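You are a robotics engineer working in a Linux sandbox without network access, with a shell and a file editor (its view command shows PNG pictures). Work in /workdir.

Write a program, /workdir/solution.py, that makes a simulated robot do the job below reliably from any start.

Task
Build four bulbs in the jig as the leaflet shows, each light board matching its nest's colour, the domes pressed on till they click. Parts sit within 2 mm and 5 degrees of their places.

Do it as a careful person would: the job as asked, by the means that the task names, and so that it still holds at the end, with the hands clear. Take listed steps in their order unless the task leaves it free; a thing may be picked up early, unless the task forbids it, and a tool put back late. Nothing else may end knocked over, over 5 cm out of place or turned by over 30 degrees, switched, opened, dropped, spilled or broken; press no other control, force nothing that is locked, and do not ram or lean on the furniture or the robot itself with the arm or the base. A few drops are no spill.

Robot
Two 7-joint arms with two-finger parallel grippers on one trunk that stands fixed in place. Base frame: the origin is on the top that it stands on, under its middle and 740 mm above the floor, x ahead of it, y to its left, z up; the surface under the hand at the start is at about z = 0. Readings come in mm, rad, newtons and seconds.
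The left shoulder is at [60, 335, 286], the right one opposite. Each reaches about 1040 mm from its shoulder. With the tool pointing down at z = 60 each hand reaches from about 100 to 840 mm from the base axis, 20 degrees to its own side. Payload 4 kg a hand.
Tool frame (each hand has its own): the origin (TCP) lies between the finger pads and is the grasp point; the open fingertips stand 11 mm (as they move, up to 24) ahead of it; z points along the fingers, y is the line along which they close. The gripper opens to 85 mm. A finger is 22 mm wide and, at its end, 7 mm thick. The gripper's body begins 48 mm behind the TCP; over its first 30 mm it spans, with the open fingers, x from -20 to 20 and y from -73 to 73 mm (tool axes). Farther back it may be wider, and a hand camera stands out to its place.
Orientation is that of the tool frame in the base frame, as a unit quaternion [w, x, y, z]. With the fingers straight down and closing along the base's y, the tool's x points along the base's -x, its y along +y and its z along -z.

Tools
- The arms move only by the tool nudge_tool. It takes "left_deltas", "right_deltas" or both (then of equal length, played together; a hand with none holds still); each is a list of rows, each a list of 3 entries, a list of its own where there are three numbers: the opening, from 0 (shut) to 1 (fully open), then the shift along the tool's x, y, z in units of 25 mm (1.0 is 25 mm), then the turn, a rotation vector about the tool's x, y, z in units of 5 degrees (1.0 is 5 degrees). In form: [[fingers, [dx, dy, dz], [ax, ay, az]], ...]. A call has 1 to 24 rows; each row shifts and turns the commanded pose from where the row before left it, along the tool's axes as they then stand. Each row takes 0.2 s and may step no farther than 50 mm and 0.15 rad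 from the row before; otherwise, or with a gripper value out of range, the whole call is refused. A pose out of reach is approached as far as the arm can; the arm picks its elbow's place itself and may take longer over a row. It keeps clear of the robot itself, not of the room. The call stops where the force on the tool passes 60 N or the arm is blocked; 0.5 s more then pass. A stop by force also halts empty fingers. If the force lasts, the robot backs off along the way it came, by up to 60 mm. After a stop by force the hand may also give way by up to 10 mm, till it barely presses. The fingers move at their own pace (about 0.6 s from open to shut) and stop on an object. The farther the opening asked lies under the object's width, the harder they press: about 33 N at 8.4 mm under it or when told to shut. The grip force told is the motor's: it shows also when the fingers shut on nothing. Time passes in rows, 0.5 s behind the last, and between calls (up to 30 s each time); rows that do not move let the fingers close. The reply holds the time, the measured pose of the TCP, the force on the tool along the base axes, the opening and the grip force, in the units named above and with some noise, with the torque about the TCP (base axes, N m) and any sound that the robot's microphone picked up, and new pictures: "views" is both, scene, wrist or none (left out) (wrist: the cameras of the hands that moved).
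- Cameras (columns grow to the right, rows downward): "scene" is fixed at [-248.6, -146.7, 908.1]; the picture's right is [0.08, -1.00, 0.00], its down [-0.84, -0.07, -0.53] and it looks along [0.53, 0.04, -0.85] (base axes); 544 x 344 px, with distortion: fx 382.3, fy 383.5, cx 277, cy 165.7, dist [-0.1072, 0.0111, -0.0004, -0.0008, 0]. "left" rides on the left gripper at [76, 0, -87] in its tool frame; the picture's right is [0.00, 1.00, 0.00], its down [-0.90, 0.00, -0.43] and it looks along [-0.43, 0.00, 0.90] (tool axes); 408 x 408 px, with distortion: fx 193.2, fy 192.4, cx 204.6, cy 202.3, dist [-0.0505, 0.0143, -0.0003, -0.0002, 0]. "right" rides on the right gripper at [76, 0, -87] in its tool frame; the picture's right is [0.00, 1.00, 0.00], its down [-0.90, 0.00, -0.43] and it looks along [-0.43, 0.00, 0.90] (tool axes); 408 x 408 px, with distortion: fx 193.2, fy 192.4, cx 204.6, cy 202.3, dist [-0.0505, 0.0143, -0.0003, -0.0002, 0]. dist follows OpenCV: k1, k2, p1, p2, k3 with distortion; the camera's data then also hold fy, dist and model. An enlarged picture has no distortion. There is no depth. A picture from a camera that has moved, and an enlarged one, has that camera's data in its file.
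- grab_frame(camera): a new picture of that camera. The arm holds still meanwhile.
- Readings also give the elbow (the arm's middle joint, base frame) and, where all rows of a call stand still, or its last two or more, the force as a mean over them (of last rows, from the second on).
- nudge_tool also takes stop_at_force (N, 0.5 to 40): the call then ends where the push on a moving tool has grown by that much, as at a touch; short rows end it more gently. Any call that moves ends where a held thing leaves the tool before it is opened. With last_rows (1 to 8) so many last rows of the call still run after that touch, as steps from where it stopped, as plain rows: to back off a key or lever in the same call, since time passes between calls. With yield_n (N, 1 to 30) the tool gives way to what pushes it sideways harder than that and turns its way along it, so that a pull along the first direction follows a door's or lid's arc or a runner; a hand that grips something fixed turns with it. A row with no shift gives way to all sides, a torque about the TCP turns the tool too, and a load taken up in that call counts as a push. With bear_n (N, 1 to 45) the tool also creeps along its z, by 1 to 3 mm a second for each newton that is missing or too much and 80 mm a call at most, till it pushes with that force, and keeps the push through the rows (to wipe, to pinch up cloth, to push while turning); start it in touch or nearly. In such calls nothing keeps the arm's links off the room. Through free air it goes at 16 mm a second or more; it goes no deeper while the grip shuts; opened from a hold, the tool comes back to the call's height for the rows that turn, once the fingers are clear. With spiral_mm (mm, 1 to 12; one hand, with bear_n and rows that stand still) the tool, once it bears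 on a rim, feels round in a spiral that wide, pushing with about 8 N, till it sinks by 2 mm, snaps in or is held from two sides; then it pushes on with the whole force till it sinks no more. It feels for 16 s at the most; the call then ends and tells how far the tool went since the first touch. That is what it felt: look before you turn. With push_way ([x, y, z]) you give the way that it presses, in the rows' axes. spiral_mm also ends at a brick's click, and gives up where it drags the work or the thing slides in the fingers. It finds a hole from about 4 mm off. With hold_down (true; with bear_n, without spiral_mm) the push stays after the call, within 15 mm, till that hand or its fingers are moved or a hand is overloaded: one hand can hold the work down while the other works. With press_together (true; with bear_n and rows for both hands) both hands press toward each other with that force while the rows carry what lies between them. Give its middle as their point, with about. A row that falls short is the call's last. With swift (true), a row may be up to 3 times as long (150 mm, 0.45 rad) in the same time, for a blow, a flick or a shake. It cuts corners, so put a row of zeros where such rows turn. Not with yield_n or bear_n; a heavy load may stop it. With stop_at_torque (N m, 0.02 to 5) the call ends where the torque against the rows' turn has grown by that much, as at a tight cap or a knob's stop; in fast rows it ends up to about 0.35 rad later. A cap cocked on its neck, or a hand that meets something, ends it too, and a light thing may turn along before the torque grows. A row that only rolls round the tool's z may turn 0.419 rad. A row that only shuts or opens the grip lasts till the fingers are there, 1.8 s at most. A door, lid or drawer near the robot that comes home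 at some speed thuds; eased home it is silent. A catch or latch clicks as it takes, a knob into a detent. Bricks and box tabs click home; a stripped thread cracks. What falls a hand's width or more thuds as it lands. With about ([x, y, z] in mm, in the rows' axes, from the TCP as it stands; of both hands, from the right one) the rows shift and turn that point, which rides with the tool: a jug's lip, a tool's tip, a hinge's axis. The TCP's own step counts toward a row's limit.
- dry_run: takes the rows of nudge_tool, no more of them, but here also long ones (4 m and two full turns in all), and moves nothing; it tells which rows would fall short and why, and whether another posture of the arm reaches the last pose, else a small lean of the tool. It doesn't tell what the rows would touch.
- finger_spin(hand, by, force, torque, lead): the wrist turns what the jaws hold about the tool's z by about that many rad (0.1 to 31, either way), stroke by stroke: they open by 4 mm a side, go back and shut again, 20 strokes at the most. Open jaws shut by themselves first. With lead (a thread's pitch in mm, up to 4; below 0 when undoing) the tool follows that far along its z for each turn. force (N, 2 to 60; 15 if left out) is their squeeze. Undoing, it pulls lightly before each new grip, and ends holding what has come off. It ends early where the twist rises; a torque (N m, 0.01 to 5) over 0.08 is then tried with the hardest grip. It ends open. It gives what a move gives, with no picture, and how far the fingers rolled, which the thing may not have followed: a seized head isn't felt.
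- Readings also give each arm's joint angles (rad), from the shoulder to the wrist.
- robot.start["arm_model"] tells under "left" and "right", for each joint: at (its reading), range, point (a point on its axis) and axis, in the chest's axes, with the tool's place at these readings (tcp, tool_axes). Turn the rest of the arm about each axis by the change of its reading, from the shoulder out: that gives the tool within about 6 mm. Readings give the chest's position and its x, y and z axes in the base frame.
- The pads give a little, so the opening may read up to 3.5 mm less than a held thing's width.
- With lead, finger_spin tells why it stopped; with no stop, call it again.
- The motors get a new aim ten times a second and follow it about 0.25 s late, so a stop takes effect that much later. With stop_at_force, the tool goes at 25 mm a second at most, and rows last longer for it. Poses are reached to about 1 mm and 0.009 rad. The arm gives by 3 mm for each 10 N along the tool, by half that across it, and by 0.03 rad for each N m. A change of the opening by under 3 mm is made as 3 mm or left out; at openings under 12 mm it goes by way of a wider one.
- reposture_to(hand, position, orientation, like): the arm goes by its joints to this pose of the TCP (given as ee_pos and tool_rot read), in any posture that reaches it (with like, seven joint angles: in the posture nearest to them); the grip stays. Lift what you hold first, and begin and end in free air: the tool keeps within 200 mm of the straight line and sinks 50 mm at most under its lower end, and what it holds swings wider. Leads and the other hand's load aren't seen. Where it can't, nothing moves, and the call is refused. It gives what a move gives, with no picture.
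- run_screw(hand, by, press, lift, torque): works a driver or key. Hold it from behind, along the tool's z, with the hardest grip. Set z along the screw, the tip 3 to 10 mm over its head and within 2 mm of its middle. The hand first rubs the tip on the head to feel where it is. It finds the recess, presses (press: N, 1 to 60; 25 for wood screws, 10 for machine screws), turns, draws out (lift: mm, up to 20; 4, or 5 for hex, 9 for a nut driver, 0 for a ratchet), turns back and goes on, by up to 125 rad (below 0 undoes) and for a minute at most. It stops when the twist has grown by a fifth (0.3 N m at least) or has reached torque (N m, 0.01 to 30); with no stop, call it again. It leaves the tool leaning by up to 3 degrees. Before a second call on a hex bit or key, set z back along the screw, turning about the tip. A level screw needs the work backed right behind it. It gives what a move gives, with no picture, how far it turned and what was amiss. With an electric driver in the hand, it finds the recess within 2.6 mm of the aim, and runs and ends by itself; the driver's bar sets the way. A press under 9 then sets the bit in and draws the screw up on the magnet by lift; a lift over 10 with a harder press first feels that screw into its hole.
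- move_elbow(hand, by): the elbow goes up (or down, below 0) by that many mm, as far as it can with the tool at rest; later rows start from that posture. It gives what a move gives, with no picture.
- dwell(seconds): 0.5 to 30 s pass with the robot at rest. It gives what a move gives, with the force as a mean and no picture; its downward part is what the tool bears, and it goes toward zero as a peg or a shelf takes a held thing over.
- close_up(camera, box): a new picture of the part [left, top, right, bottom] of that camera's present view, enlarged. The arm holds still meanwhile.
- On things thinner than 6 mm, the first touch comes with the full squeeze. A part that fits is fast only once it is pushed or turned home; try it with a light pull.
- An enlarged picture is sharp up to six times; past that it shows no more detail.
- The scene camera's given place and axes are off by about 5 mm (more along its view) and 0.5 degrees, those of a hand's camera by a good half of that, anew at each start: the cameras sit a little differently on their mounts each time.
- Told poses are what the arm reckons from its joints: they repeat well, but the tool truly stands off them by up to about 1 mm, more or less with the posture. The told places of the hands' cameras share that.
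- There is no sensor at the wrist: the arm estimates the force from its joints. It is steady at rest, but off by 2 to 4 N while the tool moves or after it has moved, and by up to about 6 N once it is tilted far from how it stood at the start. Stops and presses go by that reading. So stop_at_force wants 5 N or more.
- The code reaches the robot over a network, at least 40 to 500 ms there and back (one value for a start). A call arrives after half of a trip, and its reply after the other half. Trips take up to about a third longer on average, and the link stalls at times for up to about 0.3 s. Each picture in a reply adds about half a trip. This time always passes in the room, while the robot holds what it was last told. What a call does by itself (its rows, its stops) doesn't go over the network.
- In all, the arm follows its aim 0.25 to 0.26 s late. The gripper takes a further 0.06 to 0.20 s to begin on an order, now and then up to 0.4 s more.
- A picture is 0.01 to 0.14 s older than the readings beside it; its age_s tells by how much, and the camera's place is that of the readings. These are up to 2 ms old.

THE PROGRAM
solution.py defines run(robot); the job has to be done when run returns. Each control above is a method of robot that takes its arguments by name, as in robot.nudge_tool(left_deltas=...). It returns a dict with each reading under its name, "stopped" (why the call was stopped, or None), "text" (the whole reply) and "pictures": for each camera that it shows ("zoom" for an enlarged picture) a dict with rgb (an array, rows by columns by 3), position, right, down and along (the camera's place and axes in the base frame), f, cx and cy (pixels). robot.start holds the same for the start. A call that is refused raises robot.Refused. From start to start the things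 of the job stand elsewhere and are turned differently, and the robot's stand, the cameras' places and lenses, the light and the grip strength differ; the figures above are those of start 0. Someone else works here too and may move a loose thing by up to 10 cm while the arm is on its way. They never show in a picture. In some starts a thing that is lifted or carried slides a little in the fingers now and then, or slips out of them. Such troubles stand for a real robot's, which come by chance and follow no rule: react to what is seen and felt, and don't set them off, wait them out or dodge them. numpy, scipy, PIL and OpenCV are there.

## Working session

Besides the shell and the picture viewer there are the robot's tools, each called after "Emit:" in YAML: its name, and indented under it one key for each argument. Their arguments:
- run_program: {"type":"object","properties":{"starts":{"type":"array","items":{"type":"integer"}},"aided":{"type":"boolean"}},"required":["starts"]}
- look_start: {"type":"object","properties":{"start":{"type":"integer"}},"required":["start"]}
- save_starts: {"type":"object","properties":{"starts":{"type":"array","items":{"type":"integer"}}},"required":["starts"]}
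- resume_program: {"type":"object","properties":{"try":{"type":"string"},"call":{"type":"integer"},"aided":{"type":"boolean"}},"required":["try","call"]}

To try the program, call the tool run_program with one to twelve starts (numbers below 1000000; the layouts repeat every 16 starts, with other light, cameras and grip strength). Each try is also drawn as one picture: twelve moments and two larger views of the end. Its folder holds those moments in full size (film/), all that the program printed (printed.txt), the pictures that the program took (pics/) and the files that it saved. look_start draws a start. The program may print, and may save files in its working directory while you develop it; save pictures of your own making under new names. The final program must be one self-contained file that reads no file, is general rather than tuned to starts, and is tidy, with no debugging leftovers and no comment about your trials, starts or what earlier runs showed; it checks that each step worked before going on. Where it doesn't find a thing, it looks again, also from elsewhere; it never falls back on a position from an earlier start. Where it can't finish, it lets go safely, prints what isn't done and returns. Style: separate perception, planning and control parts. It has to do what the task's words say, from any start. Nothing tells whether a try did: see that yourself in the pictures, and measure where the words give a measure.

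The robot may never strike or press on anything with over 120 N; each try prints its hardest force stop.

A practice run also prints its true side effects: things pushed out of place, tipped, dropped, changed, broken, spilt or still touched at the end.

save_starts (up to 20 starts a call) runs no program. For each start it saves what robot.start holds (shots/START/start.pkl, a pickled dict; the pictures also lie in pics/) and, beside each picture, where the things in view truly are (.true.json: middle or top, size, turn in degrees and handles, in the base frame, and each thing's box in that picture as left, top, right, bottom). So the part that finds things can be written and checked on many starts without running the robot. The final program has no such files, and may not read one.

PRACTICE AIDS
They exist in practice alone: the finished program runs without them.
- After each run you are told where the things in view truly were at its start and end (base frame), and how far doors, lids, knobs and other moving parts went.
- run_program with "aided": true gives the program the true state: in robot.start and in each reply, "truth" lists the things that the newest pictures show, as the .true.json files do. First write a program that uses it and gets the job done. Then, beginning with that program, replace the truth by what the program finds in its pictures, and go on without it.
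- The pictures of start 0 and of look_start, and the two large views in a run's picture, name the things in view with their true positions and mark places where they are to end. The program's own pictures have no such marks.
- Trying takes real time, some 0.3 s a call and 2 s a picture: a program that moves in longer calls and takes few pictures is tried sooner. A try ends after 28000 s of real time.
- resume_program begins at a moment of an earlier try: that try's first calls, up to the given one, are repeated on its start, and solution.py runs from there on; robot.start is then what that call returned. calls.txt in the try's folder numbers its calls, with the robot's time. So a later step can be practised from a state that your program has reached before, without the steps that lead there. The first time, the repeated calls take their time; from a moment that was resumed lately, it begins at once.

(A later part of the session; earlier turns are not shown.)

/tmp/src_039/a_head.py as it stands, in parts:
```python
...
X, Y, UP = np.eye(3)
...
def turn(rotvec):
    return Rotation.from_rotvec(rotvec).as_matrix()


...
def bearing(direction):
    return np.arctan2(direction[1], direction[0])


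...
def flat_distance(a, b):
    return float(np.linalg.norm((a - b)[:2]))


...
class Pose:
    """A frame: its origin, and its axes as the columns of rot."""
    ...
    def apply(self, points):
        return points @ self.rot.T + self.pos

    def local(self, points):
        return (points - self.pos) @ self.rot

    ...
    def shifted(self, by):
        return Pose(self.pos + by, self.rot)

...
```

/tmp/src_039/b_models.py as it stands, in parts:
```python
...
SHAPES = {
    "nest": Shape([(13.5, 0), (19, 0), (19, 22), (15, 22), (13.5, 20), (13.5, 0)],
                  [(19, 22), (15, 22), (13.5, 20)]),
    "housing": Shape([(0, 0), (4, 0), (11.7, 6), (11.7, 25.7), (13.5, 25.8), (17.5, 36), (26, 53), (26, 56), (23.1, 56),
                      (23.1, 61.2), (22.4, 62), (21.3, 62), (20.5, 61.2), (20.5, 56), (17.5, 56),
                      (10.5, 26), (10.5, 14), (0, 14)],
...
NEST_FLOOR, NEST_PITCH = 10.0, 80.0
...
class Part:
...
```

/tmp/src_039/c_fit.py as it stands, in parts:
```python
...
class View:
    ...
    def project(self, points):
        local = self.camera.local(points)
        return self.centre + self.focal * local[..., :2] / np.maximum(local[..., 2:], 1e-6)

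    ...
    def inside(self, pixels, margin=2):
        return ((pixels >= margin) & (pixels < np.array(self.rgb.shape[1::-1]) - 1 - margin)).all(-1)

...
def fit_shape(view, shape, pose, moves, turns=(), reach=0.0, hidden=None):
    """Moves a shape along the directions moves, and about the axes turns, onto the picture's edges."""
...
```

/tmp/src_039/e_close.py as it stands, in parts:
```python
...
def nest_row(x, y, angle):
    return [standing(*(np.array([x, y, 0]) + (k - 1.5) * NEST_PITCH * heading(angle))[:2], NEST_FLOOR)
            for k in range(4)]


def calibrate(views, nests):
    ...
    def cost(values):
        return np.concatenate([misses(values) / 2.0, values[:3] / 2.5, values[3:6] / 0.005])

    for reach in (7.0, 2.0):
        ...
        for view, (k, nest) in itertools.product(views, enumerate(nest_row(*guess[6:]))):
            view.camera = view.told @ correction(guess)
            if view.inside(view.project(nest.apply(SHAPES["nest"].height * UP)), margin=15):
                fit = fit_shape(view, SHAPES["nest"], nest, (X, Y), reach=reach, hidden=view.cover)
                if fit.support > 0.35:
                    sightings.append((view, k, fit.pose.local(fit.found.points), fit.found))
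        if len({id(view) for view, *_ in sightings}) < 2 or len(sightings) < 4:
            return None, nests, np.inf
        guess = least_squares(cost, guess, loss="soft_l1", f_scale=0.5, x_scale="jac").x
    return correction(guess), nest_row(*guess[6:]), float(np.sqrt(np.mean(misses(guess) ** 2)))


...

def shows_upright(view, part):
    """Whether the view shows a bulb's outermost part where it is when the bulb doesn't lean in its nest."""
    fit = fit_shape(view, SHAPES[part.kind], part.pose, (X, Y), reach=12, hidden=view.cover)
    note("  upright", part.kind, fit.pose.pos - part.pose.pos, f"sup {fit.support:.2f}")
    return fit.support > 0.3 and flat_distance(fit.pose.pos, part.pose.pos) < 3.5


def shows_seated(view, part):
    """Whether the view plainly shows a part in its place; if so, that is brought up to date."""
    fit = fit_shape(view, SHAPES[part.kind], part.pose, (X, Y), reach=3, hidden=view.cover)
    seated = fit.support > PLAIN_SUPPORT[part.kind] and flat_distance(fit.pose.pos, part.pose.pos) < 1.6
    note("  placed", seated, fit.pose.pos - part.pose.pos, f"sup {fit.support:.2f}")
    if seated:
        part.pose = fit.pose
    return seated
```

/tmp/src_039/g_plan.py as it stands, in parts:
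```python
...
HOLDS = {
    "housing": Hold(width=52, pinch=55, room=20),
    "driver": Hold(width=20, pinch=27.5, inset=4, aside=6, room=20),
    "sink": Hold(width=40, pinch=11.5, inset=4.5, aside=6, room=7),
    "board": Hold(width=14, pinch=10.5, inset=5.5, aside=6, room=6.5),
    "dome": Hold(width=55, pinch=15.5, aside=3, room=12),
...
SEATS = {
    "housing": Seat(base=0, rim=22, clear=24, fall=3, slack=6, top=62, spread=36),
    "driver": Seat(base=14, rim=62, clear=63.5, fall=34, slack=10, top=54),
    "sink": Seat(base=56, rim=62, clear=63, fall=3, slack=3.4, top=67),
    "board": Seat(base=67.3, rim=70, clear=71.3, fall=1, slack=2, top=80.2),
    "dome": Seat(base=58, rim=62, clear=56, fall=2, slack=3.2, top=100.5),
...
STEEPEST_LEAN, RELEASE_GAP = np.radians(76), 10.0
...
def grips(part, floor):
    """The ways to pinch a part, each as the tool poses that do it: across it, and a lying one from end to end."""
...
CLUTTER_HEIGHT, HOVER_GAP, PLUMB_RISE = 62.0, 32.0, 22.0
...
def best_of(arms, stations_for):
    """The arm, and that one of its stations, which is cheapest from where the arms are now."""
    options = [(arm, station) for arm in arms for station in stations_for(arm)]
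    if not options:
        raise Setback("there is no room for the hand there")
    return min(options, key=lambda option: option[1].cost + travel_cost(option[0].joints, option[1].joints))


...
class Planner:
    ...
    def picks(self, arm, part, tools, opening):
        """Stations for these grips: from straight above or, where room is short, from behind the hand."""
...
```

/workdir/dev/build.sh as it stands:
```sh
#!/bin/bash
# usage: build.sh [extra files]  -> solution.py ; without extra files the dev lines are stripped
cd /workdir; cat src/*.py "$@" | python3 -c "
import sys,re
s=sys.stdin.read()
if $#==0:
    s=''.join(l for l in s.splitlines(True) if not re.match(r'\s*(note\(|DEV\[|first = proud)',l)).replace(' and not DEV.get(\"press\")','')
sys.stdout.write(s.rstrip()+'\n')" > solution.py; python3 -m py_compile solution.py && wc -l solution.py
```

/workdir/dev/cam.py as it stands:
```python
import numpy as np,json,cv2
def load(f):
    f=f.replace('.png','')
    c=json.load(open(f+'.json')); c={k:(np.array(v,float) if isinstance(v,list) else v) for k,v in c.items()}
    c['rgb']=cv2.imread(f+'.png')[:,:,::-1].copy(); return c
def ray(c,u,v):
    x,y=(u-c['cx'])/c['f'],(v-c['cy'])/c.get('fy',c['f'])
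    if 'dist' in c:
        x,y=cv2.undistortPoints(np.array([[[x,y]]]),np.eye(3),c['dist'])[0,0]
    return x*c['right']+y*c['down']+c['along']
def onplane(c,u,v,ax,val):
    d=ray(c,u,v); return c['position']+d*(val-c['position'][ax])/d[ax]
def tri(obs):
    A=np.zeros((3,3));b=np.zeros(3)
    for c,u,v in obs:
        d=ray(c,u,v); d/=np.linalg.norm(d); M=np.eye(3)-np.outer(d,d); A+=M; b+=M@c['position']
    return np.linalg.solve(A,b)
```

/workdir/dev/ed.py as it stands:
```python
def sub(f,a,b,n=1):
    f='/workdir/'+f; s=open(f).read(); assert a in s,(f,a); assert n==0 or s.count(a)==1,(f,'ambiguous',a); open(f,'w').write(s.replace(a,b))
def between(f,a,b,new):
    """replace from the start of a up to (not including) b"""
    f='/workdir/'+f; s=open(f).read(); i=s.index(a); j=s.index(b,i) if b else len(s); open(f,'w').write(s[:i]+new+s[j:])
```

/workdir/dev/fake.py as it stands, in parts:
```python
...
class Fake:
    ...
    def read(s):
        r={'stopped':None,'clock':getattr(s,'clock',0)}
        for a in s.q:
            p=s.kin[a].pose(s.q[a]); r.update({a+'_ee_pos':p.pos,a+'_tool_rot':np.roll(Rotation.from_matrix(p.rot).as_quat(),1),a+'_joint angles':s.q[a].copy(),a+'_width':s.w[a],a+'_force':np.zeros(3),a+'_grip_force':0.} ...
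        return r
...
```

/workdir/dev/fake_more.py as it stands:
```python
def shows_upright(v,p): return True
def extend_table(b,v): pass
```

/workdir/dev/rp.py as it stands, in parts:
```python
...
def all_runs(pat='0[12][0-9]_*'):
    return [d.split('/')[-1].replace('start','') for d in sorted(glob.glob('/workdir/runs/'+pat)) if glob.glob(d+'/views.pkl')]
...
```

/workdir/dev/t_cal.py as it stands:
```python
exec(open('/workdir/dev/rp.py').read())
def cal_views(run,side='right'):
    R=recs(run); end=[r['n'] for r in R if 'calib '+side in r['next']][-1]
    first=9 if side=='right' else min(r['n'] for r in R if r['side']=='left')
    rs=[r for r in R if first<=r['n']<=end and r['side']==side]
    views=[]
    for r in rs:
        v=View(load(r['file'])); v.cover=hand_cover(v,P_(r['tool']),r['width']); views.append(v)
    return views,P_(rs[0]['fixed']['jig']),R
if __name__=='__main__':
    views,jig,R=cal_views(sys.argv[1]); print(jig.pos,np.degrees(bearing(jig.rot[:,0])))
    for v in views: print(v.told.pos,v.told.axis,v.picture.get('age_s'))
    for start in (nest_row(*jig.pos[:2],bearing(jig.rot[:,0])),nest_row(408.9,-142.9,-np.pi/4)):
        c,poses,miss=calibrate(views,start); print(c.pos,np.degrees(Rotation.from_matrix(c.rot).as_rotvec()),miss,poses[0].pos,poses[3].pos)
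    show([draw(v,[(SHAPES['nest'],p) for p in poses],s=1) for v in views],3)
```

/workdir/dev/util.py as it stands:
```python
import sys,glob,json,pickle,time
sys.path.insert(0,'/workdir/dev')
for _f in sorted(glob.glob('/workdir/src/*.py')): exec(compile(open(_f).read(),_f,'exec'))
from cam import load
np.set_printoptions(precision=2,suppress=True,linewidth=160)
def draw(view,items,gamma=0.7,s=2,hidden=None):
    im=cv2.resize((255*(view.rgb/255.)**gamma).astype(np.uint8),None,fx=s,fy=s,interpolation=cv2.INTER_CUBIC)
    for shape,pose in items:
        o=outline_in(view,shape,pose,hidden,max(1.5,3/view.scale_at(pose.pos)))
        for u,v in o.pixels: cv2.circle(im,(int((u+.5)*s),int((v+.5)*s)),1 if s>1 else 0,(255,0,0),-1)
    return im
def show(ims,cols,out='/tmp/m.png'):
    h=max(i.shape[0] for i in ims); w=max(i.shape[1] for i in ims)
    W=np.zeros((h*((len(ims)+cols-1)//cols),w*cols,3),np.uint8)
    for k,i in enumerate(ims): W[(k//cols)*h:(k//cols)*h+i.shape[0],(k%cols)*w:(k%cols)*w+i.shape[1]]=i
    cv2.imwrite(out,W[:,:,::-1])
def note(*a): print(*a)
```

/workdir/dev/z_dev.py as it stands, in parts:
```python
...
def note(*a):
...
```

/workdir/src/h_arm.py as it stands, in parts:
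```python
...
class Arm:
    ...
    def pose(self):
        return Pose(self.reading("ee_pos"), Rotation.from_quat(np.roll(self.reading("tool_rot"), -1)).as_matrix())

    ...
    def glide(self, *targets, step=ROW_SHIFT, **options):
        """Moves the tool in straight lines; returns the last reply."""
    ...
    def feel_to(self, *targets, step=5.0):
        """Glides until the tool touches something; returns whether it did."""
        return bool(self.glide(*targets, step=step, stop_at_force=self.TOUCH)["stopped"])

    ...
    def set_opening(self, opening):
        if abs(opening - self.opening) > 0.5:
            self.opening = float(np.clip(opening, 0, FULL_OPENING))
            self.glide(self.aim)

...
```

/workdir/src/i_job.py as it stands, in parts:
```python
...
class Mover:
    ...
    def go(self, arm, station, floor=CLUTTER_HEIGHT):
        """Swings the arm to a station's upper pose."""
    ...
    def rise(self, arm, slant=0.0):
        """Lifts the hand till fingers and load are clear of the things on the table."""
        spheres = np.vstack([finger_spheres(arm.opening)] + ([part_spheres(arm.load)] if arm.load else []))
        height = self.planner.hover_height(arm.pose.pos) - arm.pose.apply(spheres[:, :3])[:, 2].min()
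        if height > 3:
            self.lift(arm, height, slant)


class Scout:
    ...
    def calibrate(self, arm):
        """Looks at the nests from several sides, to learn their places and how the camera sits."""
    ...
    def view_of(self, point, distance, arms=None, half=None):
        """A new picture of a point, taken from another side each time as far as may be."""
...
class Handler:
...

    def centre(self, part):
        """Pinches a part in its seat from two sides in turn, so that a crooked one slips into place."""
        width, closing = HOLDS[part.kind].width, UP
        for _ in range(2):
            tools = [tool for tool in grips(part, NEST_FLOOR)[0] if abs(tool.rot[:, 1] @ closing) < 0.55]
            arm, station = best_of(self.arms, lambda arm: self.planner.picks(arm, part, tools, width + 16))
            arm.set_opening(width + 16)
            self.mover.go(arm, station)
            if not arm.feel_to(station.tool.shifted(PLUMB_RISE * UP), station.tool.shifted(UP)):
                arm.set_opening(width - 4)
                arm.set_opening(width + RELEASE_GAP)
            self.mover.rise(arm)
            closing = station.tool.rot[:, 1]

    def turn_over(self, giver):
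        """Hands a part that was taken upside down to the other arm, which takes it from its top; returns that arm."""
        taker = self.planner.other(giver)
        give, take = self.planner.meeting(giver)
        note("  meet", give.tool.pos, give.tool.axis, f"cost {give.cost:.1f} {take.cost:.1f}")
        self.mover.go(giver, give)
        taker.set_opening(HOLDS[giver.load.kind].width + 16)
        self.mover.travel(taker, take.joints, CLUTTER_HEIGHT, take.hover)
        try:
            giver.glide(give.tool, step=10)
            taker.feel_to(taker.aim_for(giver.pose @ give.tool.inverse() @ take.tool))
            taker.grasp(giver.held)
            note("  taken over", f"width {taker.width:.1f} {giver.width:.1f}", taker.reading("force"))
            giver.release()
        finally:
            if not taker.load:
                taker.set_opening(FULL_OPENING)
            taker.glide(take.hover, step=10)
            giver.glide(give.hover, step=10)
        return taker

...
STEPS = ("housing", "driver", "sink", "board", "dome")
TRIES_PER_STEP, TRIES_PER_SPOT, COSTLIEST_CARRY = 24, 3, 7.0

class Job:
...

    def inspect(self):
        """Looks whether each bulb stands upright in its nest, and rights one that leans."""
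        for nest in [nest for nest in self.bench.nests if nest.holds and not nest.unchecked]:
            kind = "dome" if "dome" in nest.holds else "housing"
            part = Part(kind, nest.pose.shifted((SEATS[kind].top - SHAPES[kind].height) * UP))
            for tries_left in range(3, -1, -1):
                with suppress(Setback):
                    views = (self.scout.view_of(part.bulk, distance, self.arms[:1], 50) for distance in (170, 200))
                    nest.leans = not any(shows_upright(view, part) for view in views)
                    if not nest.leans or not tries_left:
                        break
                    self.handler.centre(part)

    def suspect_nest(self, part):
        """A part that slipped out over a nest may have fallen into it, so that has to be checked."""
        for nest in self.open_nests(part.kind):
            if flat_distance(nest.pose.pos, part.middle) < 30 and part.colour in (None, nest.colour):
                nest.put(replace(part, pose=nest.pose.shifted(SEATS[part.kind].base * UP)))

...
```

View /tmp/m.png

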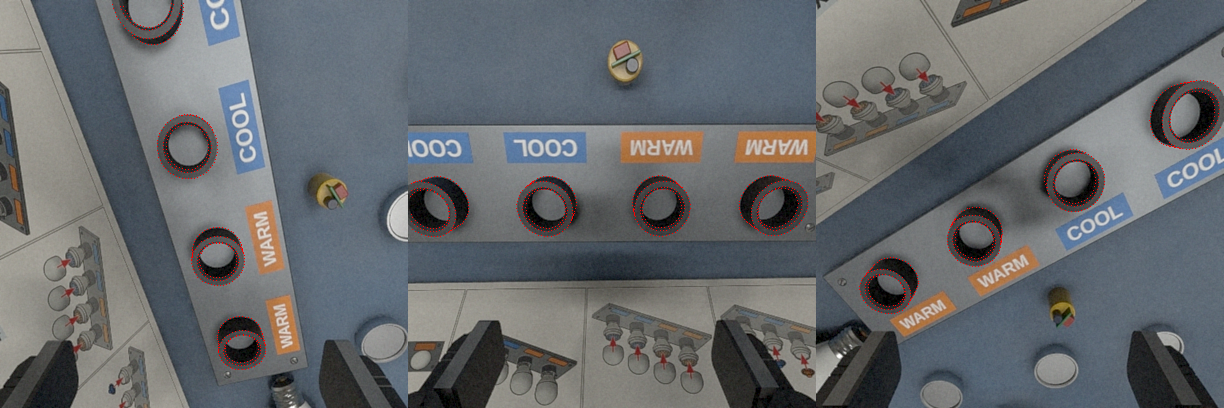

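```bash
cd /workdir && cat > dev/t_cal2.py <<'E'
__name__='x'; exec(open('/workdir/dev/t_cal.py').read())
out={}
for run in all_runs('0[23][0-9]_*'):
    if run[:3] in('035','036','037') or int(run[:3])<26: continue
    for side in('right','left'):
        try: views,jig,R=cal_views(run,side)
        except Exception as e: continue
        if not 3<=len(views)<=4: continue
        nests=nest_row(*jig.pos[:2],bearing(jig.rot[:,0])); c,poses,miss=calibrate(views,nests)
        if c is None: continue
        S=[]
        for i,v in enumerate(views):
            v.camera=v.told@c
            for k,n in enumerate(poses):
                if v.inside(v.project(n.apply(22*UP)),margin=15):
                    f=fit_shape(v,SHAPES['nest'],n,(X,Y),reach=2.,hidden=v.cover)
                    if f.support>.35: S.append((i,k,f.pose.local(f.found.points),f.found.pixels,f.found.normals))
        out[run,side]=([(v.told.pos,v.told.rot,v.focal,v.centre) for v in views],S,np.array([*(poses[0].pos+poses[3].pos)[:2]/2,bearing(poses[3].pos-poses[0].pos)]))
        pickle.dump(out,open('/tmp/cal.pkl','wb'))
print(len(out))
E
OMP_NUM_THREADS=1 timeout 570 python3 dev/t_cal2.py; python3 -c "
import pickle; print(len(pickle.load(open('/tmp/cal.pkl','rb'))))"; grep -n "def scale_at" -A4 src/c_fit.py; grep -n "def viewpoints" -A22 src/g_plan.py | cut -d- -f2-
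```

```text
110
110
78:    def scale_at(self, point):
79-        """Pixels per mm."""
80-        return self.focal / self.camera.local(point)[2]
81-
82-
373:    def viewpoints(self, arm, point, distance, floor=CLUTTER_HEIGHT):
        """Stations from which the hand's camera has a clear sight of a point, from so far."""
        seen_at = arm.mount.apply(distance * unit(np.array([0, -0.2, 1])))
        tools = []
        for yaw, pitch in itertools.product(YAWS, (0, -0.35, 0.35, -0.7, 0.7)):
            tool = Pose(point - tool_axes(yaw, pitch) @ seen_at, tool_axes(yaw, pitch))
            sight = np.linspace(tool.apply(arm.mount.pos), point, 25)
            if (self.bench.to_tall(sight) > np.linspace(20, 0, 25)).all():
                tools.append(tool)
        return self.stations(arm, self.room(arm, FULL_OPENING, floor=floor), tools) if tools else []

    def parking(self, arm):
        """A posture high above the other arm's work, pointing along the wall."""
        along = self.bench.wall.rot[:, 0]
        along = along * np.sign(along @ self.bench.leaflet.pos + along @ self.bench.jig.pos)
        return np.array([arm.kinematics.sense * bearing(along), 0, 0, 0.45, 0, 0.6, 0])

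    def path(self, arm, goal, floor):
        """Postures that lead the arm, with its load, to the goal in straight joint moves."""
        room = self.room(arm, arm.opening, other_at=self.other(arm).joints, floor=floor, load=arm.load)
        start = np.clip(arm.joints, *(arm.kinematics.limits + [0.04, -0.04]).T)
        nodes = np.vstack([start, goal, self.detours(arm, goal)])
        for margin, steepness, rounds in ((0.9, 1.0, 0), (0.9, 0.3, 60), (0.6, 0.2, 100), (0.35, 0.1, 200)):
```

```bash
cd /workdir && cat > dev/t_cal3.py <<'E'
exec(open('/workdir/dev/util.py').read())
D=pickle.load(open('/tmp/cal.pkl','rb'))
def solve(V,S,g0,mode,sig=2.0,sp=2.5,sr=.005):
    told=[Pose(p,r) for p,r,_,_ in V]
    def misses(x):
        row=nest_row(*x[6:9]); c=Pose(x[:3],turn(x[3:6])); cams=[t@c for t in told]; out=[]
        for i,k,local,px,nr in S:
            l=cams[i].local(row[k].apply(local)); f,ce=V[i][2:]
            out.append((((ce+f*l[:,:2]/l[:,2:])-px)*nr).sum(1)*cams[i].local(row[k].pos)[2]/f)
        return np.concatenate(out)
    x0=np.r_[np.zeros(6),g0]
    if mode=='A': x=least_squares(lambda x:np.r_[misses(x)/2,x[:3]/2.5,x[3:6]/.005],x0,loss='soft_l1',f_scale=.5,x_scale='jac').x
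    else: x=least_squares(lambda x:np.r_[np.tanh(misses(x))/sig,x[:3]/sp,x[3:6]/sr],x0,x_scale='jac').x
    return x
for name,kw in (('A',dict(mode='A')),('B2',dict(mode='B')),('B4',dict(mode='B',sig=4)),('B4 r.003',dict(mode='B',sig=4,sr=.003,sp=3.5)),('B8',dict(mode='B',sig=8,sp=3.5))):
    E=[]
    for (run,side),(V,S,g) in D.items():
        x=solve(V,S,g,**kw); mids=np.array([[408.8,-142.9],[373.6,-178.3],[338.1,-142.9]]); m=mids[np.linalg.norm(mids-x[6:8],axis=1).argmin()]
        E.append([np.degrees(x[8])+45,*(x[6:8]-m),*x[:3],*np.degrees(x[3:6]),side=='left'])
    E=np.array(E); worst=np.abs(E[:,0]).argsort()[::-1][:4]
    print(name,'bearing sd',E[:,0].std().round(2),'mean',E[:,0].mean().round(2),'worst',E[worst,0],[list(D)[w] for w in worst[:2]],'\n   mid sd',E[:,1:3].std(0),'max',np.abs(E[:,1:3]).max(0),'corr sd',E[:,3:9].std(0),'mean',E[:,3:9].mean(0))
E
OMP_NUM_THREADS=1 timeout 570 python3 dev/t_cal3.py
```

```text
A bearing sd 0.31 mean 0.0 worst [1.63 1.02 0.79 0.78] [('034_149', 'left'), ('033_126', 'left')] 
   mid sd [0.63 0.57] max [1.97 1.67] corr sd [1.95 1.97 3.65 0.21 0.21 0.24] mean [ 0.32  0.04  0.71  0.06  0.01 -0.04]
B2 bearing sd 0.19 mean -0.03 worst [-0.71 -0.4   0.39  0.38] [('029_120', 'left'), ('029_120', 'right')] 
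   mid sd [0.63 0.57] max [1.98 1.67] corr sd [1.86 1.9  3.64 0.19 0.16 0.08] mean [ 0.33  0.    0.69  0.05 -0.   -0.01]
B4 bearing sd 0.19 mean -0.03 worst [-0.79  0.45 -0.37 -0.35] [('029_120', 'left'), ('034_149', 'right')] 
   mid sd [0.63 0.57] max [2.   1.66] corr sd [1.74 1.79 3.59 0.13 0.12 0.04] mean [ 0.3  -0.07  0.67  0.03  0.   -0.  ]
B4 r.003 bearing sd 0.19 mean -0.03 worst [-0.8   0.45 -0.37 -0.36] [('029_120', 'left'), ('034_149', 'right')] 
   mid sd [0.63 0.57] max [2.02 1.65] corr sd [1.92 1.96 3.62 0.07 0.06 0.02] mean [ 0.31 -0.13  0.67  0.02  0.   -0.  ]
B8 bearing sd 0.19 mean -0.03 worst [-0.8   0.45 -0.37 -0.36] [('029_120', 'left'), ('034_149', 'right')] 
   mid sd [0.63 0.57] max [2.01 1.64] corr sd [1.81 1.85 3.52 0.07 0.07 0.02] mean [ 0.29 -0.14  0.65  0.01  0.01  0.  ]
```

```bash
cd /workdir && python3 - <<'E'
exec(open('dev/ed.py').read())
sub('src/e_close.py','''        return np.concatenate([misses(values) / 2.0, values[:3] / 2.5, values[3:6] / 0.005])
''','''        """Stray edges count little; the mount's tolerances count in full, as they alone fix the camera's roll."""
        return np.concatenate([np.arcsinh(misses(values)) / 2.5, values[:3] / 3.0, values[3:6] / 0.005])
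''')
sub('src/e_close.py','least_squares(cost, guess, loss="soft_l1", f_scale=0.5, x_scale="jac")','least_squares(cost, guess, x_scale="jac")')
E
cat > dev/t_cal4.py <<'E'
__name__='x'; exec(open('/workdir/dev/t_cal.py').read())
E=[];N=[]
for run in all_runs('0[23][0-9]_*'):
    if run[:3] in('035','036','037') or int(run[:3])<26: continue
    for side in('right','left'):
        try: views,jig,R=cal_views(run,side)
        except Exception as e: continue
        if not 3<=len(views)<=4: continue
        c,poses,miss=calibrate(views,nest_row(*jig.pos[:2],bearing(jig.rot[:,0])))
        m=(poses[0].pos+poses[3].pos)[:2]/2; mids=np.array([[408.8,-142.9],[373.6,-178.3],[338.1,-142.9]]); t=nest_row(*mids[np.linalg.norm(mids-m,axis=1).argmin()],-np.pi/4)
        E.append([np.degrees(bearing(poses[3].pos-poses[0].pos))+45,max(flat_distance(a.pos,b.pos) for a,b in zip(t,poses)),miss,side=='left']); N.append(run+side)
E=np.array(E); print(len(E),E[:,0].std(),E[:,2].max())
for l in(0,1): print(np.percentile(E[E[:,3]==l,1],[50,90,100]))
print([(N[i],E[i,:2]) for i in E[:,1].argsort()[::-1][:4]],[E[i] for i,n in enumerate(N) if '164' in n])
E
OMP_NUM_THREADS=1 timeout 570 python3 dev/t_cal4.py; grep -h "upright" runs/039_*/log.txt | sed 's/.*\[//; s/\]//' | awk '{printf "%.1f/%s ", sqrt($1*$1+$2*$2), $5}'
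```

```text
110 0.1872899608269299 0.3403728058527214
[0.99 1.53 2.09]
[0.83 1.75 2.2 ]
[('034_142left', array([-0.15,  2.2 ])), ('029_120left', array([-0.74,  2.14])), ('029_120right', array([-0.38,  2.09])), ('033_133right', array([-0.24,  2.08]))] [array([0.11, 0.79, 0.3 , 0.  ]), array([0.08, 1.62, 0.29, 1.  ])]
1.0/0.59 1.4/0.62 0.2/0.48 0.4/0.73 0.9/0.52 0.8/0.70 0.6/0.48 1.0/0.62 1.1/0.68 1.4/0.56 0.2/0.48 1.3/0.63 1.1/0.67 0.6/0.57 0.8/0.62 0.6/0.68 0.8/0.50 0.9/0.48 1.1/0.59 1.4/0.64 1.3/0.67 0.8/0.69 1.1/0.73 0.8/0.73 5.4/0.59 5.3/0.59 1.2/0.51 2.4/0.62 0.4/0.65 3.6/0.61 3.7/0.86 1.6/0.64 1.6/0.68 0.5/0.53 0.8/0.75 1.0/0.64 1.3/0.55 0.4/0.50 0.9/0.69 0.6/0.59 0.9/0.35 0.6/0.36 0.9/0.28 0.3/0.35 1.1/0.41 0.9/0.39 1.4/0.58 0.3/0.51 0.5/0.61 1.3/0.42 0.1/0.54 1.0/0.60 1.1/0.54 0.2/0.49 0.9/0.59 1.0/0.56 0.7/0.56 1.2/0.66 0.8/0.64 0.5/0.55 0.7/0.73 
```

```bash
cd /workdir && python3 - <<'E'
exec(open('dev/ed.py').read())
between('src/e_close.py','def shows_upright(','def shows_seated(','''def lean_of(view, part):
    """How far a bulb's outermost part stands off its place; infinite where the view doesn't show it."""
    fit = fit_shape(view, SHAPES[part.kind], part.pose, (X, Y), reach=12, hidden=view.cover)
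    note("  upright", part.kind, fit.pose.pos - part.pose.pos, f"sup {fit.support:.2f}")
    return flat_distance(fit.pose.pos, part.pose.pos) if fit.support > 0.22 else np.inf


''')
between('src/i_job.py','    def centre(self, part):','    def turn_over(','''    def centre(self, part, lift=0.0):
        """Pinches a part in its seat from two sides in turn, and lets it settle from this height."""
        width, closing = HOLDS[part.kind].width, UP
        for _ in range(2):
            tools = [tool for tool in grips(part, NEST_FLOOR)[0] if abs(tool.rot[:, 1] @ closing) < 0.55]
            arm, station = best_of(self.arms, lambda arm: self.planner.picks(arm, part, tools, width + 16))
            arm.set_opening(width + 16)
            self.mover.go(arm, station)
            if not arm.feel_to(station.tool.shifted(PLUMB_RISE * UP), station.tool.shifted(UP)):
                arm.set_opening(width - 4)
                arm.glide(arm.aim.shifted(lift * UP))
                arm.set_opening(width + RELEASE_GAP)
            self.mover.rise(arm)
            closing = station.tool.rot[:, 1]

''')
between('src/i_job.py','    def inspect(self):','    def suspect_nest(','''    def inspect(self):
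        """Looks whether each bulb stands upright in its nest, and rights one that two views show to lean."""
        for nest in [nest for nest in self.bench.nests if nest.holds and not nest.unchecked]:
            kind = "dome" if "dome" in nest.holds else "housing"
            part = Part(kind, nest.pose.shifted((SEATS[kind].top - SHAPES[kind].height) * UP))
            leaning_views, nest.leans = 0, True
            for distance in (170, 200) * 3 + (170,):
                with suppress(Setback):
                    lean = lean_of(self.scout.view_of(part.bulk, distance, self.arms[:1], 50), part)
                    if lean < PLAIN_LEAN:
                        nest.leans = False
                        break
                    leaning_views += lean < np.inf
                    if leaning_views == 2:
                        leaning_views = 0
                        self.handler.centre(part, lift=5)

''')
sub('src/i_job.py','TRIES_PER_STEP, TRIES_PER_SPOT, COSTLIEST_CARRY = 24, 3, 7.0','TRIES_PER_STEP, TRIES_PER_SPOT, COSTLIEST_CARRY, PLAIN_LEAN = 24, 3, 7.0, 3.5')
E
echo 'def lean_of(v,p): return 0.
def extend_table(b,v): pass' > dev/fake_more.py
python3 dev/resume.py 039_164 77 'for n in (b.nests[0], b.nests[3]):
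    part = Part("dome", n.pose.shifted(56 * UP))
    job.handler.centre(part, 5)
    lean_of(job.scout.view_of(part.bulk, 170, job.arms[:1], 50), part)
job.finish()'; dev/callno.sh 039_164 77
```

```text
CompletedProcess(args=['/workdir/dev/build.sh', 'dev/z_dev.py', '/tmp/z_resume.py'], returncode=0, stdout='2492 solution.py\n', stderr='')
476 997.5 s close_up
```

Emit:
resume_program:
  try: "039_start164"
  call: 476

```text
start 164: the program ran to its end; ended at 1064 s after 38 calls; force stops 0; side effects: none; picture: runs/040_start164/film.png
truly, at the start (base frame, mm): bulb housing middle [183.0, -193.0, 31.0], turned 147.0 degrees; lamp driver middle [78.0, -117.0, 20.0], turned -140.0 degrees; heat sink middle [270.0, -212.0, 7.0], turned 172.0 degrees; orange light board middle [610.0, -340.0, 7.0], turned 114.0 degrees; bulb housing middle [243.0, -19.0, 21.0], turned 30.0 degrees; lamp driver middle [120.0, 200.0, 20.0], turned -118.0 degrees; heat sink middle [213.0, -115.0, 7.0], turned -57.0 degrees; orange light board middle [548.0, -536.0, 7.0], turned 60.0 degrees; bulb housing middle [363.0, 197.0, 31.0], turned -76.0 degrees; lamp driver middle [159.0, -30.0, 20.0], turned 78.0 degrees; heat sink middle [316.0, -295.0, 7.0], turned 4.0 degrees; blue light board middle [685.0, -370.0, 7.0], turned 30.0 degrees; bulb housing middle [287.0, 274.0, 31.0], turned 158.0 degrees; lamp driver middle [338.0, -194.0, 20.0], turned -22.0 degrees; heat sink middle [525.0, -448.0, 7.0], turned 147.0 degrees; blue light board middle [730.0, -229.0, 7.0], turned -7.0 degrees
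truly, at the end (base frame, mm): bulb housing middle [324.0, -58.0, 41.0], turned 176.0 degrees; bulb housing middle [380.0, -115.0, 41.0], turned -58.0 degrees; bulb housing middle [437.0, -171.0, 41.0], turned -150.0 degrees; bulb housing middle [495.0, -227.0, 41.0], turned 129.0 degrees; bulb dome middle [437.0, -171.0, 88.0], turned -105.0 degrees; bulb dome middle [380.0, -115.0, 88.0], turned -118.0 degrees; bulb dome middle [324.0, -58.0, 88.0], turned -71.0 degrees; bulb dome middle [498.0, -224.0, 90.0], turned -95.0 degrees
1064 end [5, 5, 5, 5] 0 setbacks [real 630 cpu 2 MB 153]
Four bulbs are built.
1064 end [5, 5, 5, 5] 0 setbacks [real 630 cpu 2 MB 153]
1025   upright dome [2.9 4.  0. ] sup 0.57
1059   upright dome [1.9 1.5 0. ] sup 0.48
1064 end [5, 5, 5, 5]
1064 end [5, 5, 5, 5] [False, False, False, False]
```

```bash
cd /workdir && python3 dev/resume.py 034_140 72 'job.inspect()
job.finish()'
```

```text
CompletedProcess(args=['/workdir/dev/build.sh', 'dev/z_dev.py', '/tmp/z_resume.py'], returncode=0, stdout='2489 solution.py\n', stderr='')
```

Emit:
resume_program:
  try: "034_start140"
  call: 410

```text
start 140: the program ran to its end; ended at 962 s after 36 calls; force stops 0; side effects: none; picture: runs/041_start140/film.png
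truly, at the start (base frame, mm): bulb housing middle [180.0, 52.0, 37.0], turned -47.0 degrees; lamp driver middle [271.0, 297.0, 20.0], turned -7.0 degrees; heat sink middle [399.0, -268.0, 7.0], turned -42.0 degrees; orange light board middle [385.0, -436.0, 7.0], turned 99.0 degrees; bulb housing middle [169.0, -115.0, 31.0], turned -143.0 degrees; lamp driver middle [111.0, 189.0, 20.0], turned 3.0 degrees; heat sink middle [523.0, -174.0, 7.0], turned 48.0 degrees; orange light board middle [653.0, -553.0, 7.0], turned -86.0 degrees; bulb housing middle [63.0, 121.0, 31.0], turned 117.0 degrees; lamp driver middle [97.0, -69.0, 20.0], turned -95.0 degrees; heat sink middle [233.0, -216.0, 7.0], turned -147.0 degrees; blue light board middle [750.0, -195.0, 7.0], turned 26.0 degrees; bulb housing middle [465.0, -91.0, 31.0], turned -149.0 degrees; lamp driver middle [409.0, -60.0, 20.0], turned 96.0 degrees; heat sink middle [311.0, -149.0, 7.0], turned -151.0 degrees; blue light board middle [669.0, -241.0, 7.0], turned -54.0 degrees
truly, at the end (base frame, mm): bulb housing middle [324.0, -58.0, 41.0], turned -61.0 degrees; orange light board middle [382.0, -114.0, 84.0], turned -172.0 degrees; bulb housing middle [494.0, -228.0, 41.0], turned 143.0 degrees; orange light board middle [324.0, -57.0, 84.0], turned -70.0 degrees; bulb housing middle [381.0, -115.0, 41.0], turned 25.0 degrees; heat sink middle [323.0, -58.0, 73.0], turned -79.0 degrees; bulb housing middle [437.0, -171.0, 41.0], turned -149.0 degrees; heat sink middle [381.0, -115.0, 73.0], turned -155.0 degrees; bulb dome middle [534.0, -106.0, 23.0], turned -131.0 degrees; bulb dome middle [494.0, -228.0, 88.0], turned -79.0 degrees; bulb dome middle [437.0, -171.0, 88.0], turned 134.0 degrees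; bulb dome middle [808.0, -369.0, 22.0], turned -169.0 degrees
962 end [4, 4, 5, 5] 0 setbacks [real 56 cpu 2 MB 163]
Not done: bulb 1 lacks its dome; bulb 2 lacks its dome.
962 end [4, 4, 5, 5] 0 setbacks [real 56 cpu 2 MB 163]
894   upright housing [-0.9  0.1  0. ] sup 0.46
899   upright housing [-4.3  5.5  0. ] sup 0.26
907   upright housing [-3.9  4.4  0. ] sup 0.35
944   upright housing [-0.4 -0.6  0. ] sup 0.51
948   upright dome [0.1 1.1 0. ] sup 0.59
955   upright dome [0.4 0.8 0. ] sup 0.64
962 end [4, 4, 5, 5]
962 end [4, 4, 5, 5] [False, False, False, False]
```

```bash
cd /workdir && python3 dev/resume.py 034_140 96 'b.nests[0].holds.clear(); b.nests[1].holds.clear()
job.inspect()
job.finish()'
```

```text
CompletedProcess(args=['/workdir/dev/build.sh', 'dev/z_dev.py', '/tmp/z_resume.py'], returncode=0, stdout='2490 solution.py\n', stderr='')
```

Emit:
resume_program:
  try: "034_start140"
  call: 715

```text
start 140: the program ran to its end; ended at 1597 s after 27 calls; force stops 0; side effects: none; picture: runs/042_start140/film.png
truly, at the start (base frame, mm): bulb housing middle [180.0, 52.0, 37.0], turned -47.0 degrees; lamp driver middle [271.0, 297.0, 20.0], turned -7.0 degrees; heat sink middle [399.0, -268.0, 7.0], turned -42.0 degrees; orange light board middle [385.0, -436.0, 7.0], turned 99.0 degrees; bulb housing middle [169.0, -115.0, 31.0], turned -143.0 degrees; lamp driver middle [111.0, 189.0, 20.0], turned 3.0 degrees; heat sink middle [523.0, -174.0, 7.0], turned 48.0 degrees; orange light board middle [653.0, -553.0, 7.0], turned -86.0 degrees; bulb housing middle [63.0, 121.0, 31.0], turned 117.0 degrees; lamp driver middle [97.0, -69.0, 20.0], turned -95.0 degrees; heat sink middle [233.0, -216.0, 7.0], turned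 -147.0 degrees; blue light board middle [750.0, -195.0, 7.0], turned 26.0 degrees; bulb housing middle [465.0, -91.0, 31.0], turned -149.0 degrees; lamp driver middle [409.0, -60.0, 20.0], turned 96.0 degrees; heat sink middle [311.0, -149.0, 7.0], turned -151.0 degrees; blue light board middle [669.0, -241.0, 7.0], turned -54.0 degrees
truly, at the end (base frame, mm): bulb housing middle [324.0, -58.0, 41.0], turned -60.0 degrees; orange light board middle [374.0, -111.0, 83.0], turned -174.0 degrees; bulb housing middle [494.0, -228.0, 41.0], turned 143.0 degrees; bulb housing middle [378.0, -113.0, 41.0], turned 27.0 degrees; bulb housing middle [437.0, -171.0, 41.0], turned -152.0 degrees; heat sink middle [374.0, -111.0, 73.0], turned -152.0 degrees; bulb dome middle [493.0, -152.0, 22.0], turned -162.0 degrees; bulb dome middle [494.0, -228.0, 88.0], turned -79.0 degrees; bulb dome middle [437.0, -171.0, 88.0], turned 131.0 degrees; bulb dome middle [323.0, -59.0, 90.0], turned -60.0 degrees
1597 end [0, 0, 5, 5] 0 setbacks [real 1128 cpu 2 MB 154]
Not done: bulb 1 lacks its housing, driver, sink, board, dome; bulb 2 lacks its housing, driver, sink, board, dome.
1597 end [0, 0, 5, 5] 0 setbacks [real 1128 cpu 2 MB 154]
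1547   upright dome [ 5.  -4.8  0. ] sup 0.66
1553   upright dome [ 5.3 -4.7  0. ] sup 0.78
1586   upright dome [ 0.2 -0.9  0. ] sup 0.56
1592   upright dome [0.2 0.6 0. ] sup 0.54
1597 end [0, 0, 5, 5]
1597 end [0, 0, 5, 5] [False, False, False, False]
```

```bash
cd /workdir && grep -A200 -m1 "^[0-9]* dome" runs/039_start171/log.txt | cut -c1-125 | grep -v "upright"; grep -h calib runs/039_start171/log.txt | cut -c1-150
```

```text
785 dome [ 478.6 -330.5   22.3] tilt 0 right 3 cost 0.2 lean 0 slant 0
790   pic 70
790   seen [-0.   0.6  0. ] score 0.72
799   grasped width 51.6 force 27 lag [ 0.3 -0.3 -0. ]
805   pic 71
805   held FREE [ 0.4  0.7 -1. ] tilt [0. 0. 0.] sup 0.72 level 0.64
805   seat [-0.4  1.5  0. ] sup 0.46 n 75
809   down end [ 0.7 -0.5  3.7] F [-0.6 -0.6  2. ]
810   pic 72
810   held FREE [-0.6 -0.1 -0. ] tilt [0. 0. 0.] sup 0.69 level 0.69
810   seat [-0.4  1.7  0. ] sup 0.49 n 73
813   down end [0.2 0.3 3.8] F [-0.3  1.   2.1]
814   pic 73
814   held FREE [ 0.3 -0.2  0. ] tilt [0. 0. 0.] sup 0.69 level 0.69
814   seat [-0.2  1.7  0. ] sup 0.51 n 79
818   down end [0.5 0.5 4. ] F [-1.8  0.8  1.9]
818 SETBACK the dome doesn't go into its seat
819   aside [ 360.5 -360.1   25.3] lean 0 rest 0 cost 0.3
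839   pic 74
841   pic 75
847   pic 76
852   pic 77
862   pic 78
862 dome [ 359.9 -360.3   22.2] tilt 0 right 3 cost 0.1 lean 0 slant 0
868   pic 79
868   seen [-0.  -2.1  0. ] score 0.74
876   grasped width 51.6 force 27 lag [ 0.  -0.4 -0.6]
883   pic 80
883   held FREE [-0.5 -0.3  0.2] tilt [-0.   0.3 -0. ] sup 0.75 level 0.72
883   seat [0.6 0.6 0. ] sup 0.56 n 87
886   down end [0.4 0.  2.7] F [-2.   0.1  8.4]
899   press dome first 1.7 last 0.2 clicked True push 19
900 dome [ 548.  -291.    22.3] tilt 0 right 2 cost 0.2 lean 0 slant 0
905   pic 81
905   seen [ 0.3 -0.3  0. ] score 0.74
914   grasped width 51.6 force 26 lag [ 0.1 -0.   0.8]
922   pic 82
922   held FREE [-0.3 -0.   0.4] tilt [-0.  -0.1  0. ] sup 0.68 level 0.63
922   seat [-0.3  0.5  0. ] sup 0.50 n 64
926   down end [ 0.2 -0.2  2.3] F [-1.7  0.1  7.8]
938   press dome first 1.7 last 0.4 clicked True push 17
939 dome [ 269.  -418.    22.3] tilt 0 right 1 cost 1.0 lean 12 slant 0
944   pic 83
944   seen [-0.6 -0.6 -0. ] score 0.64
951   grasped width 52.0 force 26 lag [-0.4  0.   0.4]
959   pic 84
959   held FREE [-0.3 -0.2  0.1] tilt [0. 0. 0.] sup 0.67 level 0.67
959   seat [-1.1 -0.7  0. ] sup 0.41 n 130
962   down end [-0.2 -0.1  2.1] F [ 0.5 -0.5  5.4]
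976   press dome first 1.6 last 0.2 clicked True push 20
977 dome [ 746.8 -173.2   22.3] tilt 0 right 0 cost 1.3 lean 12 slant 0
987   pic 85
987   seen [-2.9  1.2  0. ] score 0.68
993   grasped width 51.6 force 32 lag [ 0.  -0.2  0.8]
1008   pic 86
1008   held FREE [ 0.1 -0.4 -1. ] tilt [0. 0. 0.] sup 0.60 level 0.54
1008   seat [-0.7 -0.9  0. ] sup 0.34 n 102
1011   down end [-0.1 -0.3  3.3] F [-0.8  0.2  0.4]
1012   pic 87
1012   held FREE [-0.3  0.1  0.1] tilt [0. 0. 0.] sup 0.57 level 0.57
1012   seat [-0.5 -0.9  0. ] sup 0.33 n 103
1016   down end [-0.  -0.6  3.4] F [-1.1  0.6  1.7]
1017   pic 88
1017   held FREE [-0.9 -0.1  0.2] tilt [0. 0. 0.] sup 0.60 level 0.60
1017   seat [-0.6 -0.7  0. ] sup 0.32 n 107
1021   down end [ 0.1 -0.3  3.6] F [-0.6 -0.3 -0.4]
1021 SETBACK the dome doesn't go into its seat
1022   aside [ 360.3 -360.5   26.5] lean 12 rest 0 cost 0.8
1045   pic 89
1050   pic 90
1059   pic 91
1063   pic 92
1063 dome [ 359.6 -359.9   22.2] tilt 0 right 0 cost 0.3 lean 0 slant 0
1066   pic 93
1066   seen [ 1.3 -0.2  0. ] score 0.78
1076   grasped width 51.6 force 27 lag [-0.4 -0.6  0.1]
1086   pic 94
1086   held FREE [ 0.  -0.7  0. ] tilt [0. 0. 0.] sup 0.84 level 0.84
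1086   seat [-0.  -1.3  0. ] sup 0.61 n 92
1090   down end [0.3 0.3 3.3] F [0.2 0.5 1.2]
1091   pic 95
1091   held FREE [-0.3  0.3 -0. ] tilt [0. 0. 0.] sup 0.84 level 0.84
1091   seat [-0.2 -1.2  0. ] sup 0.62 n 95
1094   down end [-0.4 -0.5  2.7] F [ 0.6 -0.1  1.7]
1106   press dome first 1.6 last 0.2 clicked True push 19
1113   pic 96
1118   pic 97
1125   pic 98
1136   pic 99
1141 end [5, 5, 5, 5]
48 calib right (array([ 3.9,  2.7, -4.2]), array([ 0.4, -0.2, -0. ])) 0.30702994718982046 [252.7 -57.3  10. ] [ 422.3 -227.1   10. ]
89 calib left (array([ 1.8, -2. , -4.4]), array([-0.2, -0.3,  0. ])) 0.2880030483517499 [253.6 -57.4  10. ] [ 421.9 -228.4   10. ]
```

```bash
cd /workdir && dev/build.sh && awk 'length>120{print FILENAME": "FNR": "length}' solution.py; grep -n "DEV\|note(\|open(\|pickle\|start [0-9]\|trial\|earlier" solution.py; python3 - <<'E'
import ast,re,collections
s=open('/workdir/solution.py').read(); t=ast.parse(s)
words=collections.Counter(re.findall(r'[A-Za-z_]\w*',s))
for n in ast.walk(t):
    if isinstance(n,(ast.FunctionDef,ast.ClassDef)) and words[n.name]<2 and not n.name.startswith('__'): print('unused def',n.name)
    if isinstance(n,ast.Name) and isinstance(n.ctx,ast.Store) and words[n.id]<2: print('unused name',n.id,n.lineno)
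    if isinstance(n,ast.alias) and words[(n.asname or n.name)]<2: print('unused import',n.name)
    if isinstance(n,ast.FunctionDef):
        st={x.id for x in ast.walk(n) if isinstance(x,ast.Name) and isinstance(x.ctx,ast.Store)}|{a.arg for a in n.args.args}
        ld={x.id for x in ast.walk(n) if isinstance(x,ast.Name) and isinstance(x.ctx,ast.Load)}
        if st-ld-{'_','self'}: print(n.name,'unused',st-ld-{'_','self'})
E
sed -n '/^def fit_held/,/^def shows_seated/p' solution.py | tail -32; sed -n '/^    def insert/,/^    def turn_over/p' solution.py
```

```text
2404 solution.py
655:            trials = place + size * around
656:            scores = agreement(views, marks(max(4.0, size)), trials)
657:            place = trials[scores.argmax()]
890:    def trial(yaw):
899:    best = sorted(map(trial, yaws), key=lambda part: -part.score)[:3]
unused def run
        rot = turn(angles @ turns)
        pose = Pose(part.middle + rot @ (part.pose.pos - part.middle) + depth * sight, rot @ part.pose.rot)
        turned.append(slide_to_edges(view, shape, pose, across, 7.0, view.cover))
    turned.sort(key=lambda start: -start[1])
    fits = [fit_shape(view, shape, part.pose.shifted(slide * tool.axis), (X, Y), reach=2.5, hidden=view.cover)
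            for slide in range(-8, 8)]
    starts = [max(fits, key=lambda fit: fit.support).pose] + [pose for pose, _ in turned[:6]]
    fits += [fit_shape(view, shape, pose, tool.rot.T, turns, hidden=view.cover) for pose in starts]

    def belief(fit):
        slide = np.abs((Part(part.kind, fit.pose).middle - part.middle) @ tool.rot)
        return fit.support - slide @ [0.035, 0.01, 0.009] - angle_between(fit.pose.axis, part.pose.axis)

    best = max(fits, key=belief)
    return best.pose if best.support > 0.3 else part.pose


def fit_seat(view, nest, hidden):
    """The pose of the nest's housing, or of the empty nest."""
    kind = "housing" if nest.holds else "nest"
    pose = nest.holds[kind].pose if nest.holds else nest.pose
    fit = fit_shape(view, SHAPES[kind], pose, (X, Y), reach=3, hidden=hidden)
    return fit.pose if fit.support > 0.35 else pose


def lean_of(view, part):
    """How far a bulb's outermost part stands off its place; infinite where the view doesn't show it."""
    fit = fit_shape(view, SHAPES[part.kind], part.pose, (X, Y), reach=12, hidden=view.cover)
    return flat_distance(fit.pose.pos, part.pose.pos) if fit.support > 0.22 else np.inf


def shows_seated(view, part):
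    def insert(self, arm, nest):
        """Lowers the load into its seat, and lets it go."""
        kind, seat = arm.load.kind, SEATS[arm.load.kind]
        for each in self.arms:
            each.clicked = False
        self.mover.go(arm, nearest(arm, self.planner.seatings(arm, arm.load, nest)))
        rim = nest.pose.pos[2] + seat.rim
        for _ in range(3):
            if arm.feel_to(arm.aim.shifted((rim + 14 - arm.held.pose.pos[2]) * UP)):
                raise Setback(f"the {kind} met something over its nest")
            place, tool = self.sight_seat(arm, nest)
            ready = tool.shifted(max(3, rim + 5 - (tool @ arm.load.pose).pos[2]) * UP)
            arm.feel_to(arm.aim_for(ready))
            arm.feel_to(arm.aim_for(ready.shifted(-2.5 * UP)), arm.aim_for(tool.shifted(-0.7 * UP)), step=2.5)
            if arm.pose.pos[2] - tool.pos[2] < seat.slack:
                nest.put(replace(arm.release(), pose=place))
                self.mover.rise(arm)
                if kind in PLAIN_SUPPORT and shows_seated(arm.look_at(nest.unchecked.middle, 48), nest.unchecked):
                    nest.unchecked = None
                return
        raise Setback(f"the {kind} doesn't go into its seat")

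    def press_home(self, nest):
        """Presses the nest's last part home, which also tells whether it is there and sits straight."""
        part = nest.unchecked
        while nest.unchecked and nest.presses < MOST_PRESSES:
            if nest.presses and part.kind != "driver":
                self.centre(part)
            arm, station = best_of(self.arms, lambda each: self.planner.presses(each, nest, part))
            proud = self.press(arm, station, part.kind)
            if proud < -MISSING_DEPTH:
                nest.strike_off()
                raise Lost(part, f"the {part.kind} isn't in its seat")
            if any(each.clicked for each in self.arms) if part.kind == "dome" else proud < FIT_TOLERANCE:
                nest.unchecked = None
            nest.presses += 1
            # A dome stays, since one that is part way on would lift its bulb out of the nest.
            if nest.unchecked and nest.presses == PRESSES_TILL_TAKEN_BACK and part.kind != "dome":
                self.take_back(nest)

    def take_back(self, nest):
        """Lifts a part that won't go home out of its seat, and puts it down for a new try."""
        for carry in self.planner.carries(nest.unchecked, [None]):
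            carry.arm.set_opening(carry.opening)
            self.mover.go(carry.arm, carry.pick)
            self.pick_up(carry)
            nest.strike_off()
            self.set_aside(carry.arm, [nest])

    def press(self, arm, station, kind):
        """Presses with the fingertips till the part is home or won't give; returns how far it then stands proud."""
        def proud():
            return arm.pose.pos[2] - station.tool.pos[2]

        arm.set_opening(SEATS[kind].spread)
        self.mover.go(arm, station)
        if not arm.feel_to(station.tool.shifted(8 * UP)):
            arm.feel_to(station.tool.shifted(-7 * UP), step=2.5)
        resting = arm.reading("force")[2]
        for _ in range(12):
            push = arm.reading("force")[2] - resting
            if arm.clicked or push > HARDEST_PUSH or proud() < (-MISSING_DEPTH if kind == "dome" else FIT_TOLERANCE):
                break
            arm.glide(arm.aim.shifted(-2 * UP))
        height = proud()
        self.mover.rise(arm)
        return height

    def centre(self, part, lift=0.0):
        """Pinches a part in its seat from two sides in turn, and lets it settle from this height."""
        width, closing = HOLDS[part.kind].width, UP
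        for _ in range(2):
            tools = [tool for tool in grips(part, NEST_FLOOR)[0] if abs(tool.rot[:, 1] @ closing) < 0.55]
            arm, station = best_of(self.arms, lambda arm: self.planner.picks(arm, part, tools, width + 16))
            arm.set_opening(width + 16)
            self.mover.go(arm, station)
            if not arm.feel_to(station.tool.shifted(PLUMB_RISE * UP), station.tool.shifted(UP)):
                arm.set_opening(width - 4)
                arm.glide(arm.aim.shifted(lift * UP))
                arm.set_opening(width + RELEASE_GAP)
            self.mover.rise(arm)
            closing = station.tool.rot[:, 1]

    def turn_over(self, giver):
```

```bash
cd /workdir && rm -rf /tmp/src_043; cp -r src /tmp/src_043; cp solution.py /tmp/solution_043.py; md5sum solution.py
```

```text
84dc023157b2d2fb53c14dd14270fe60  solution.py
```

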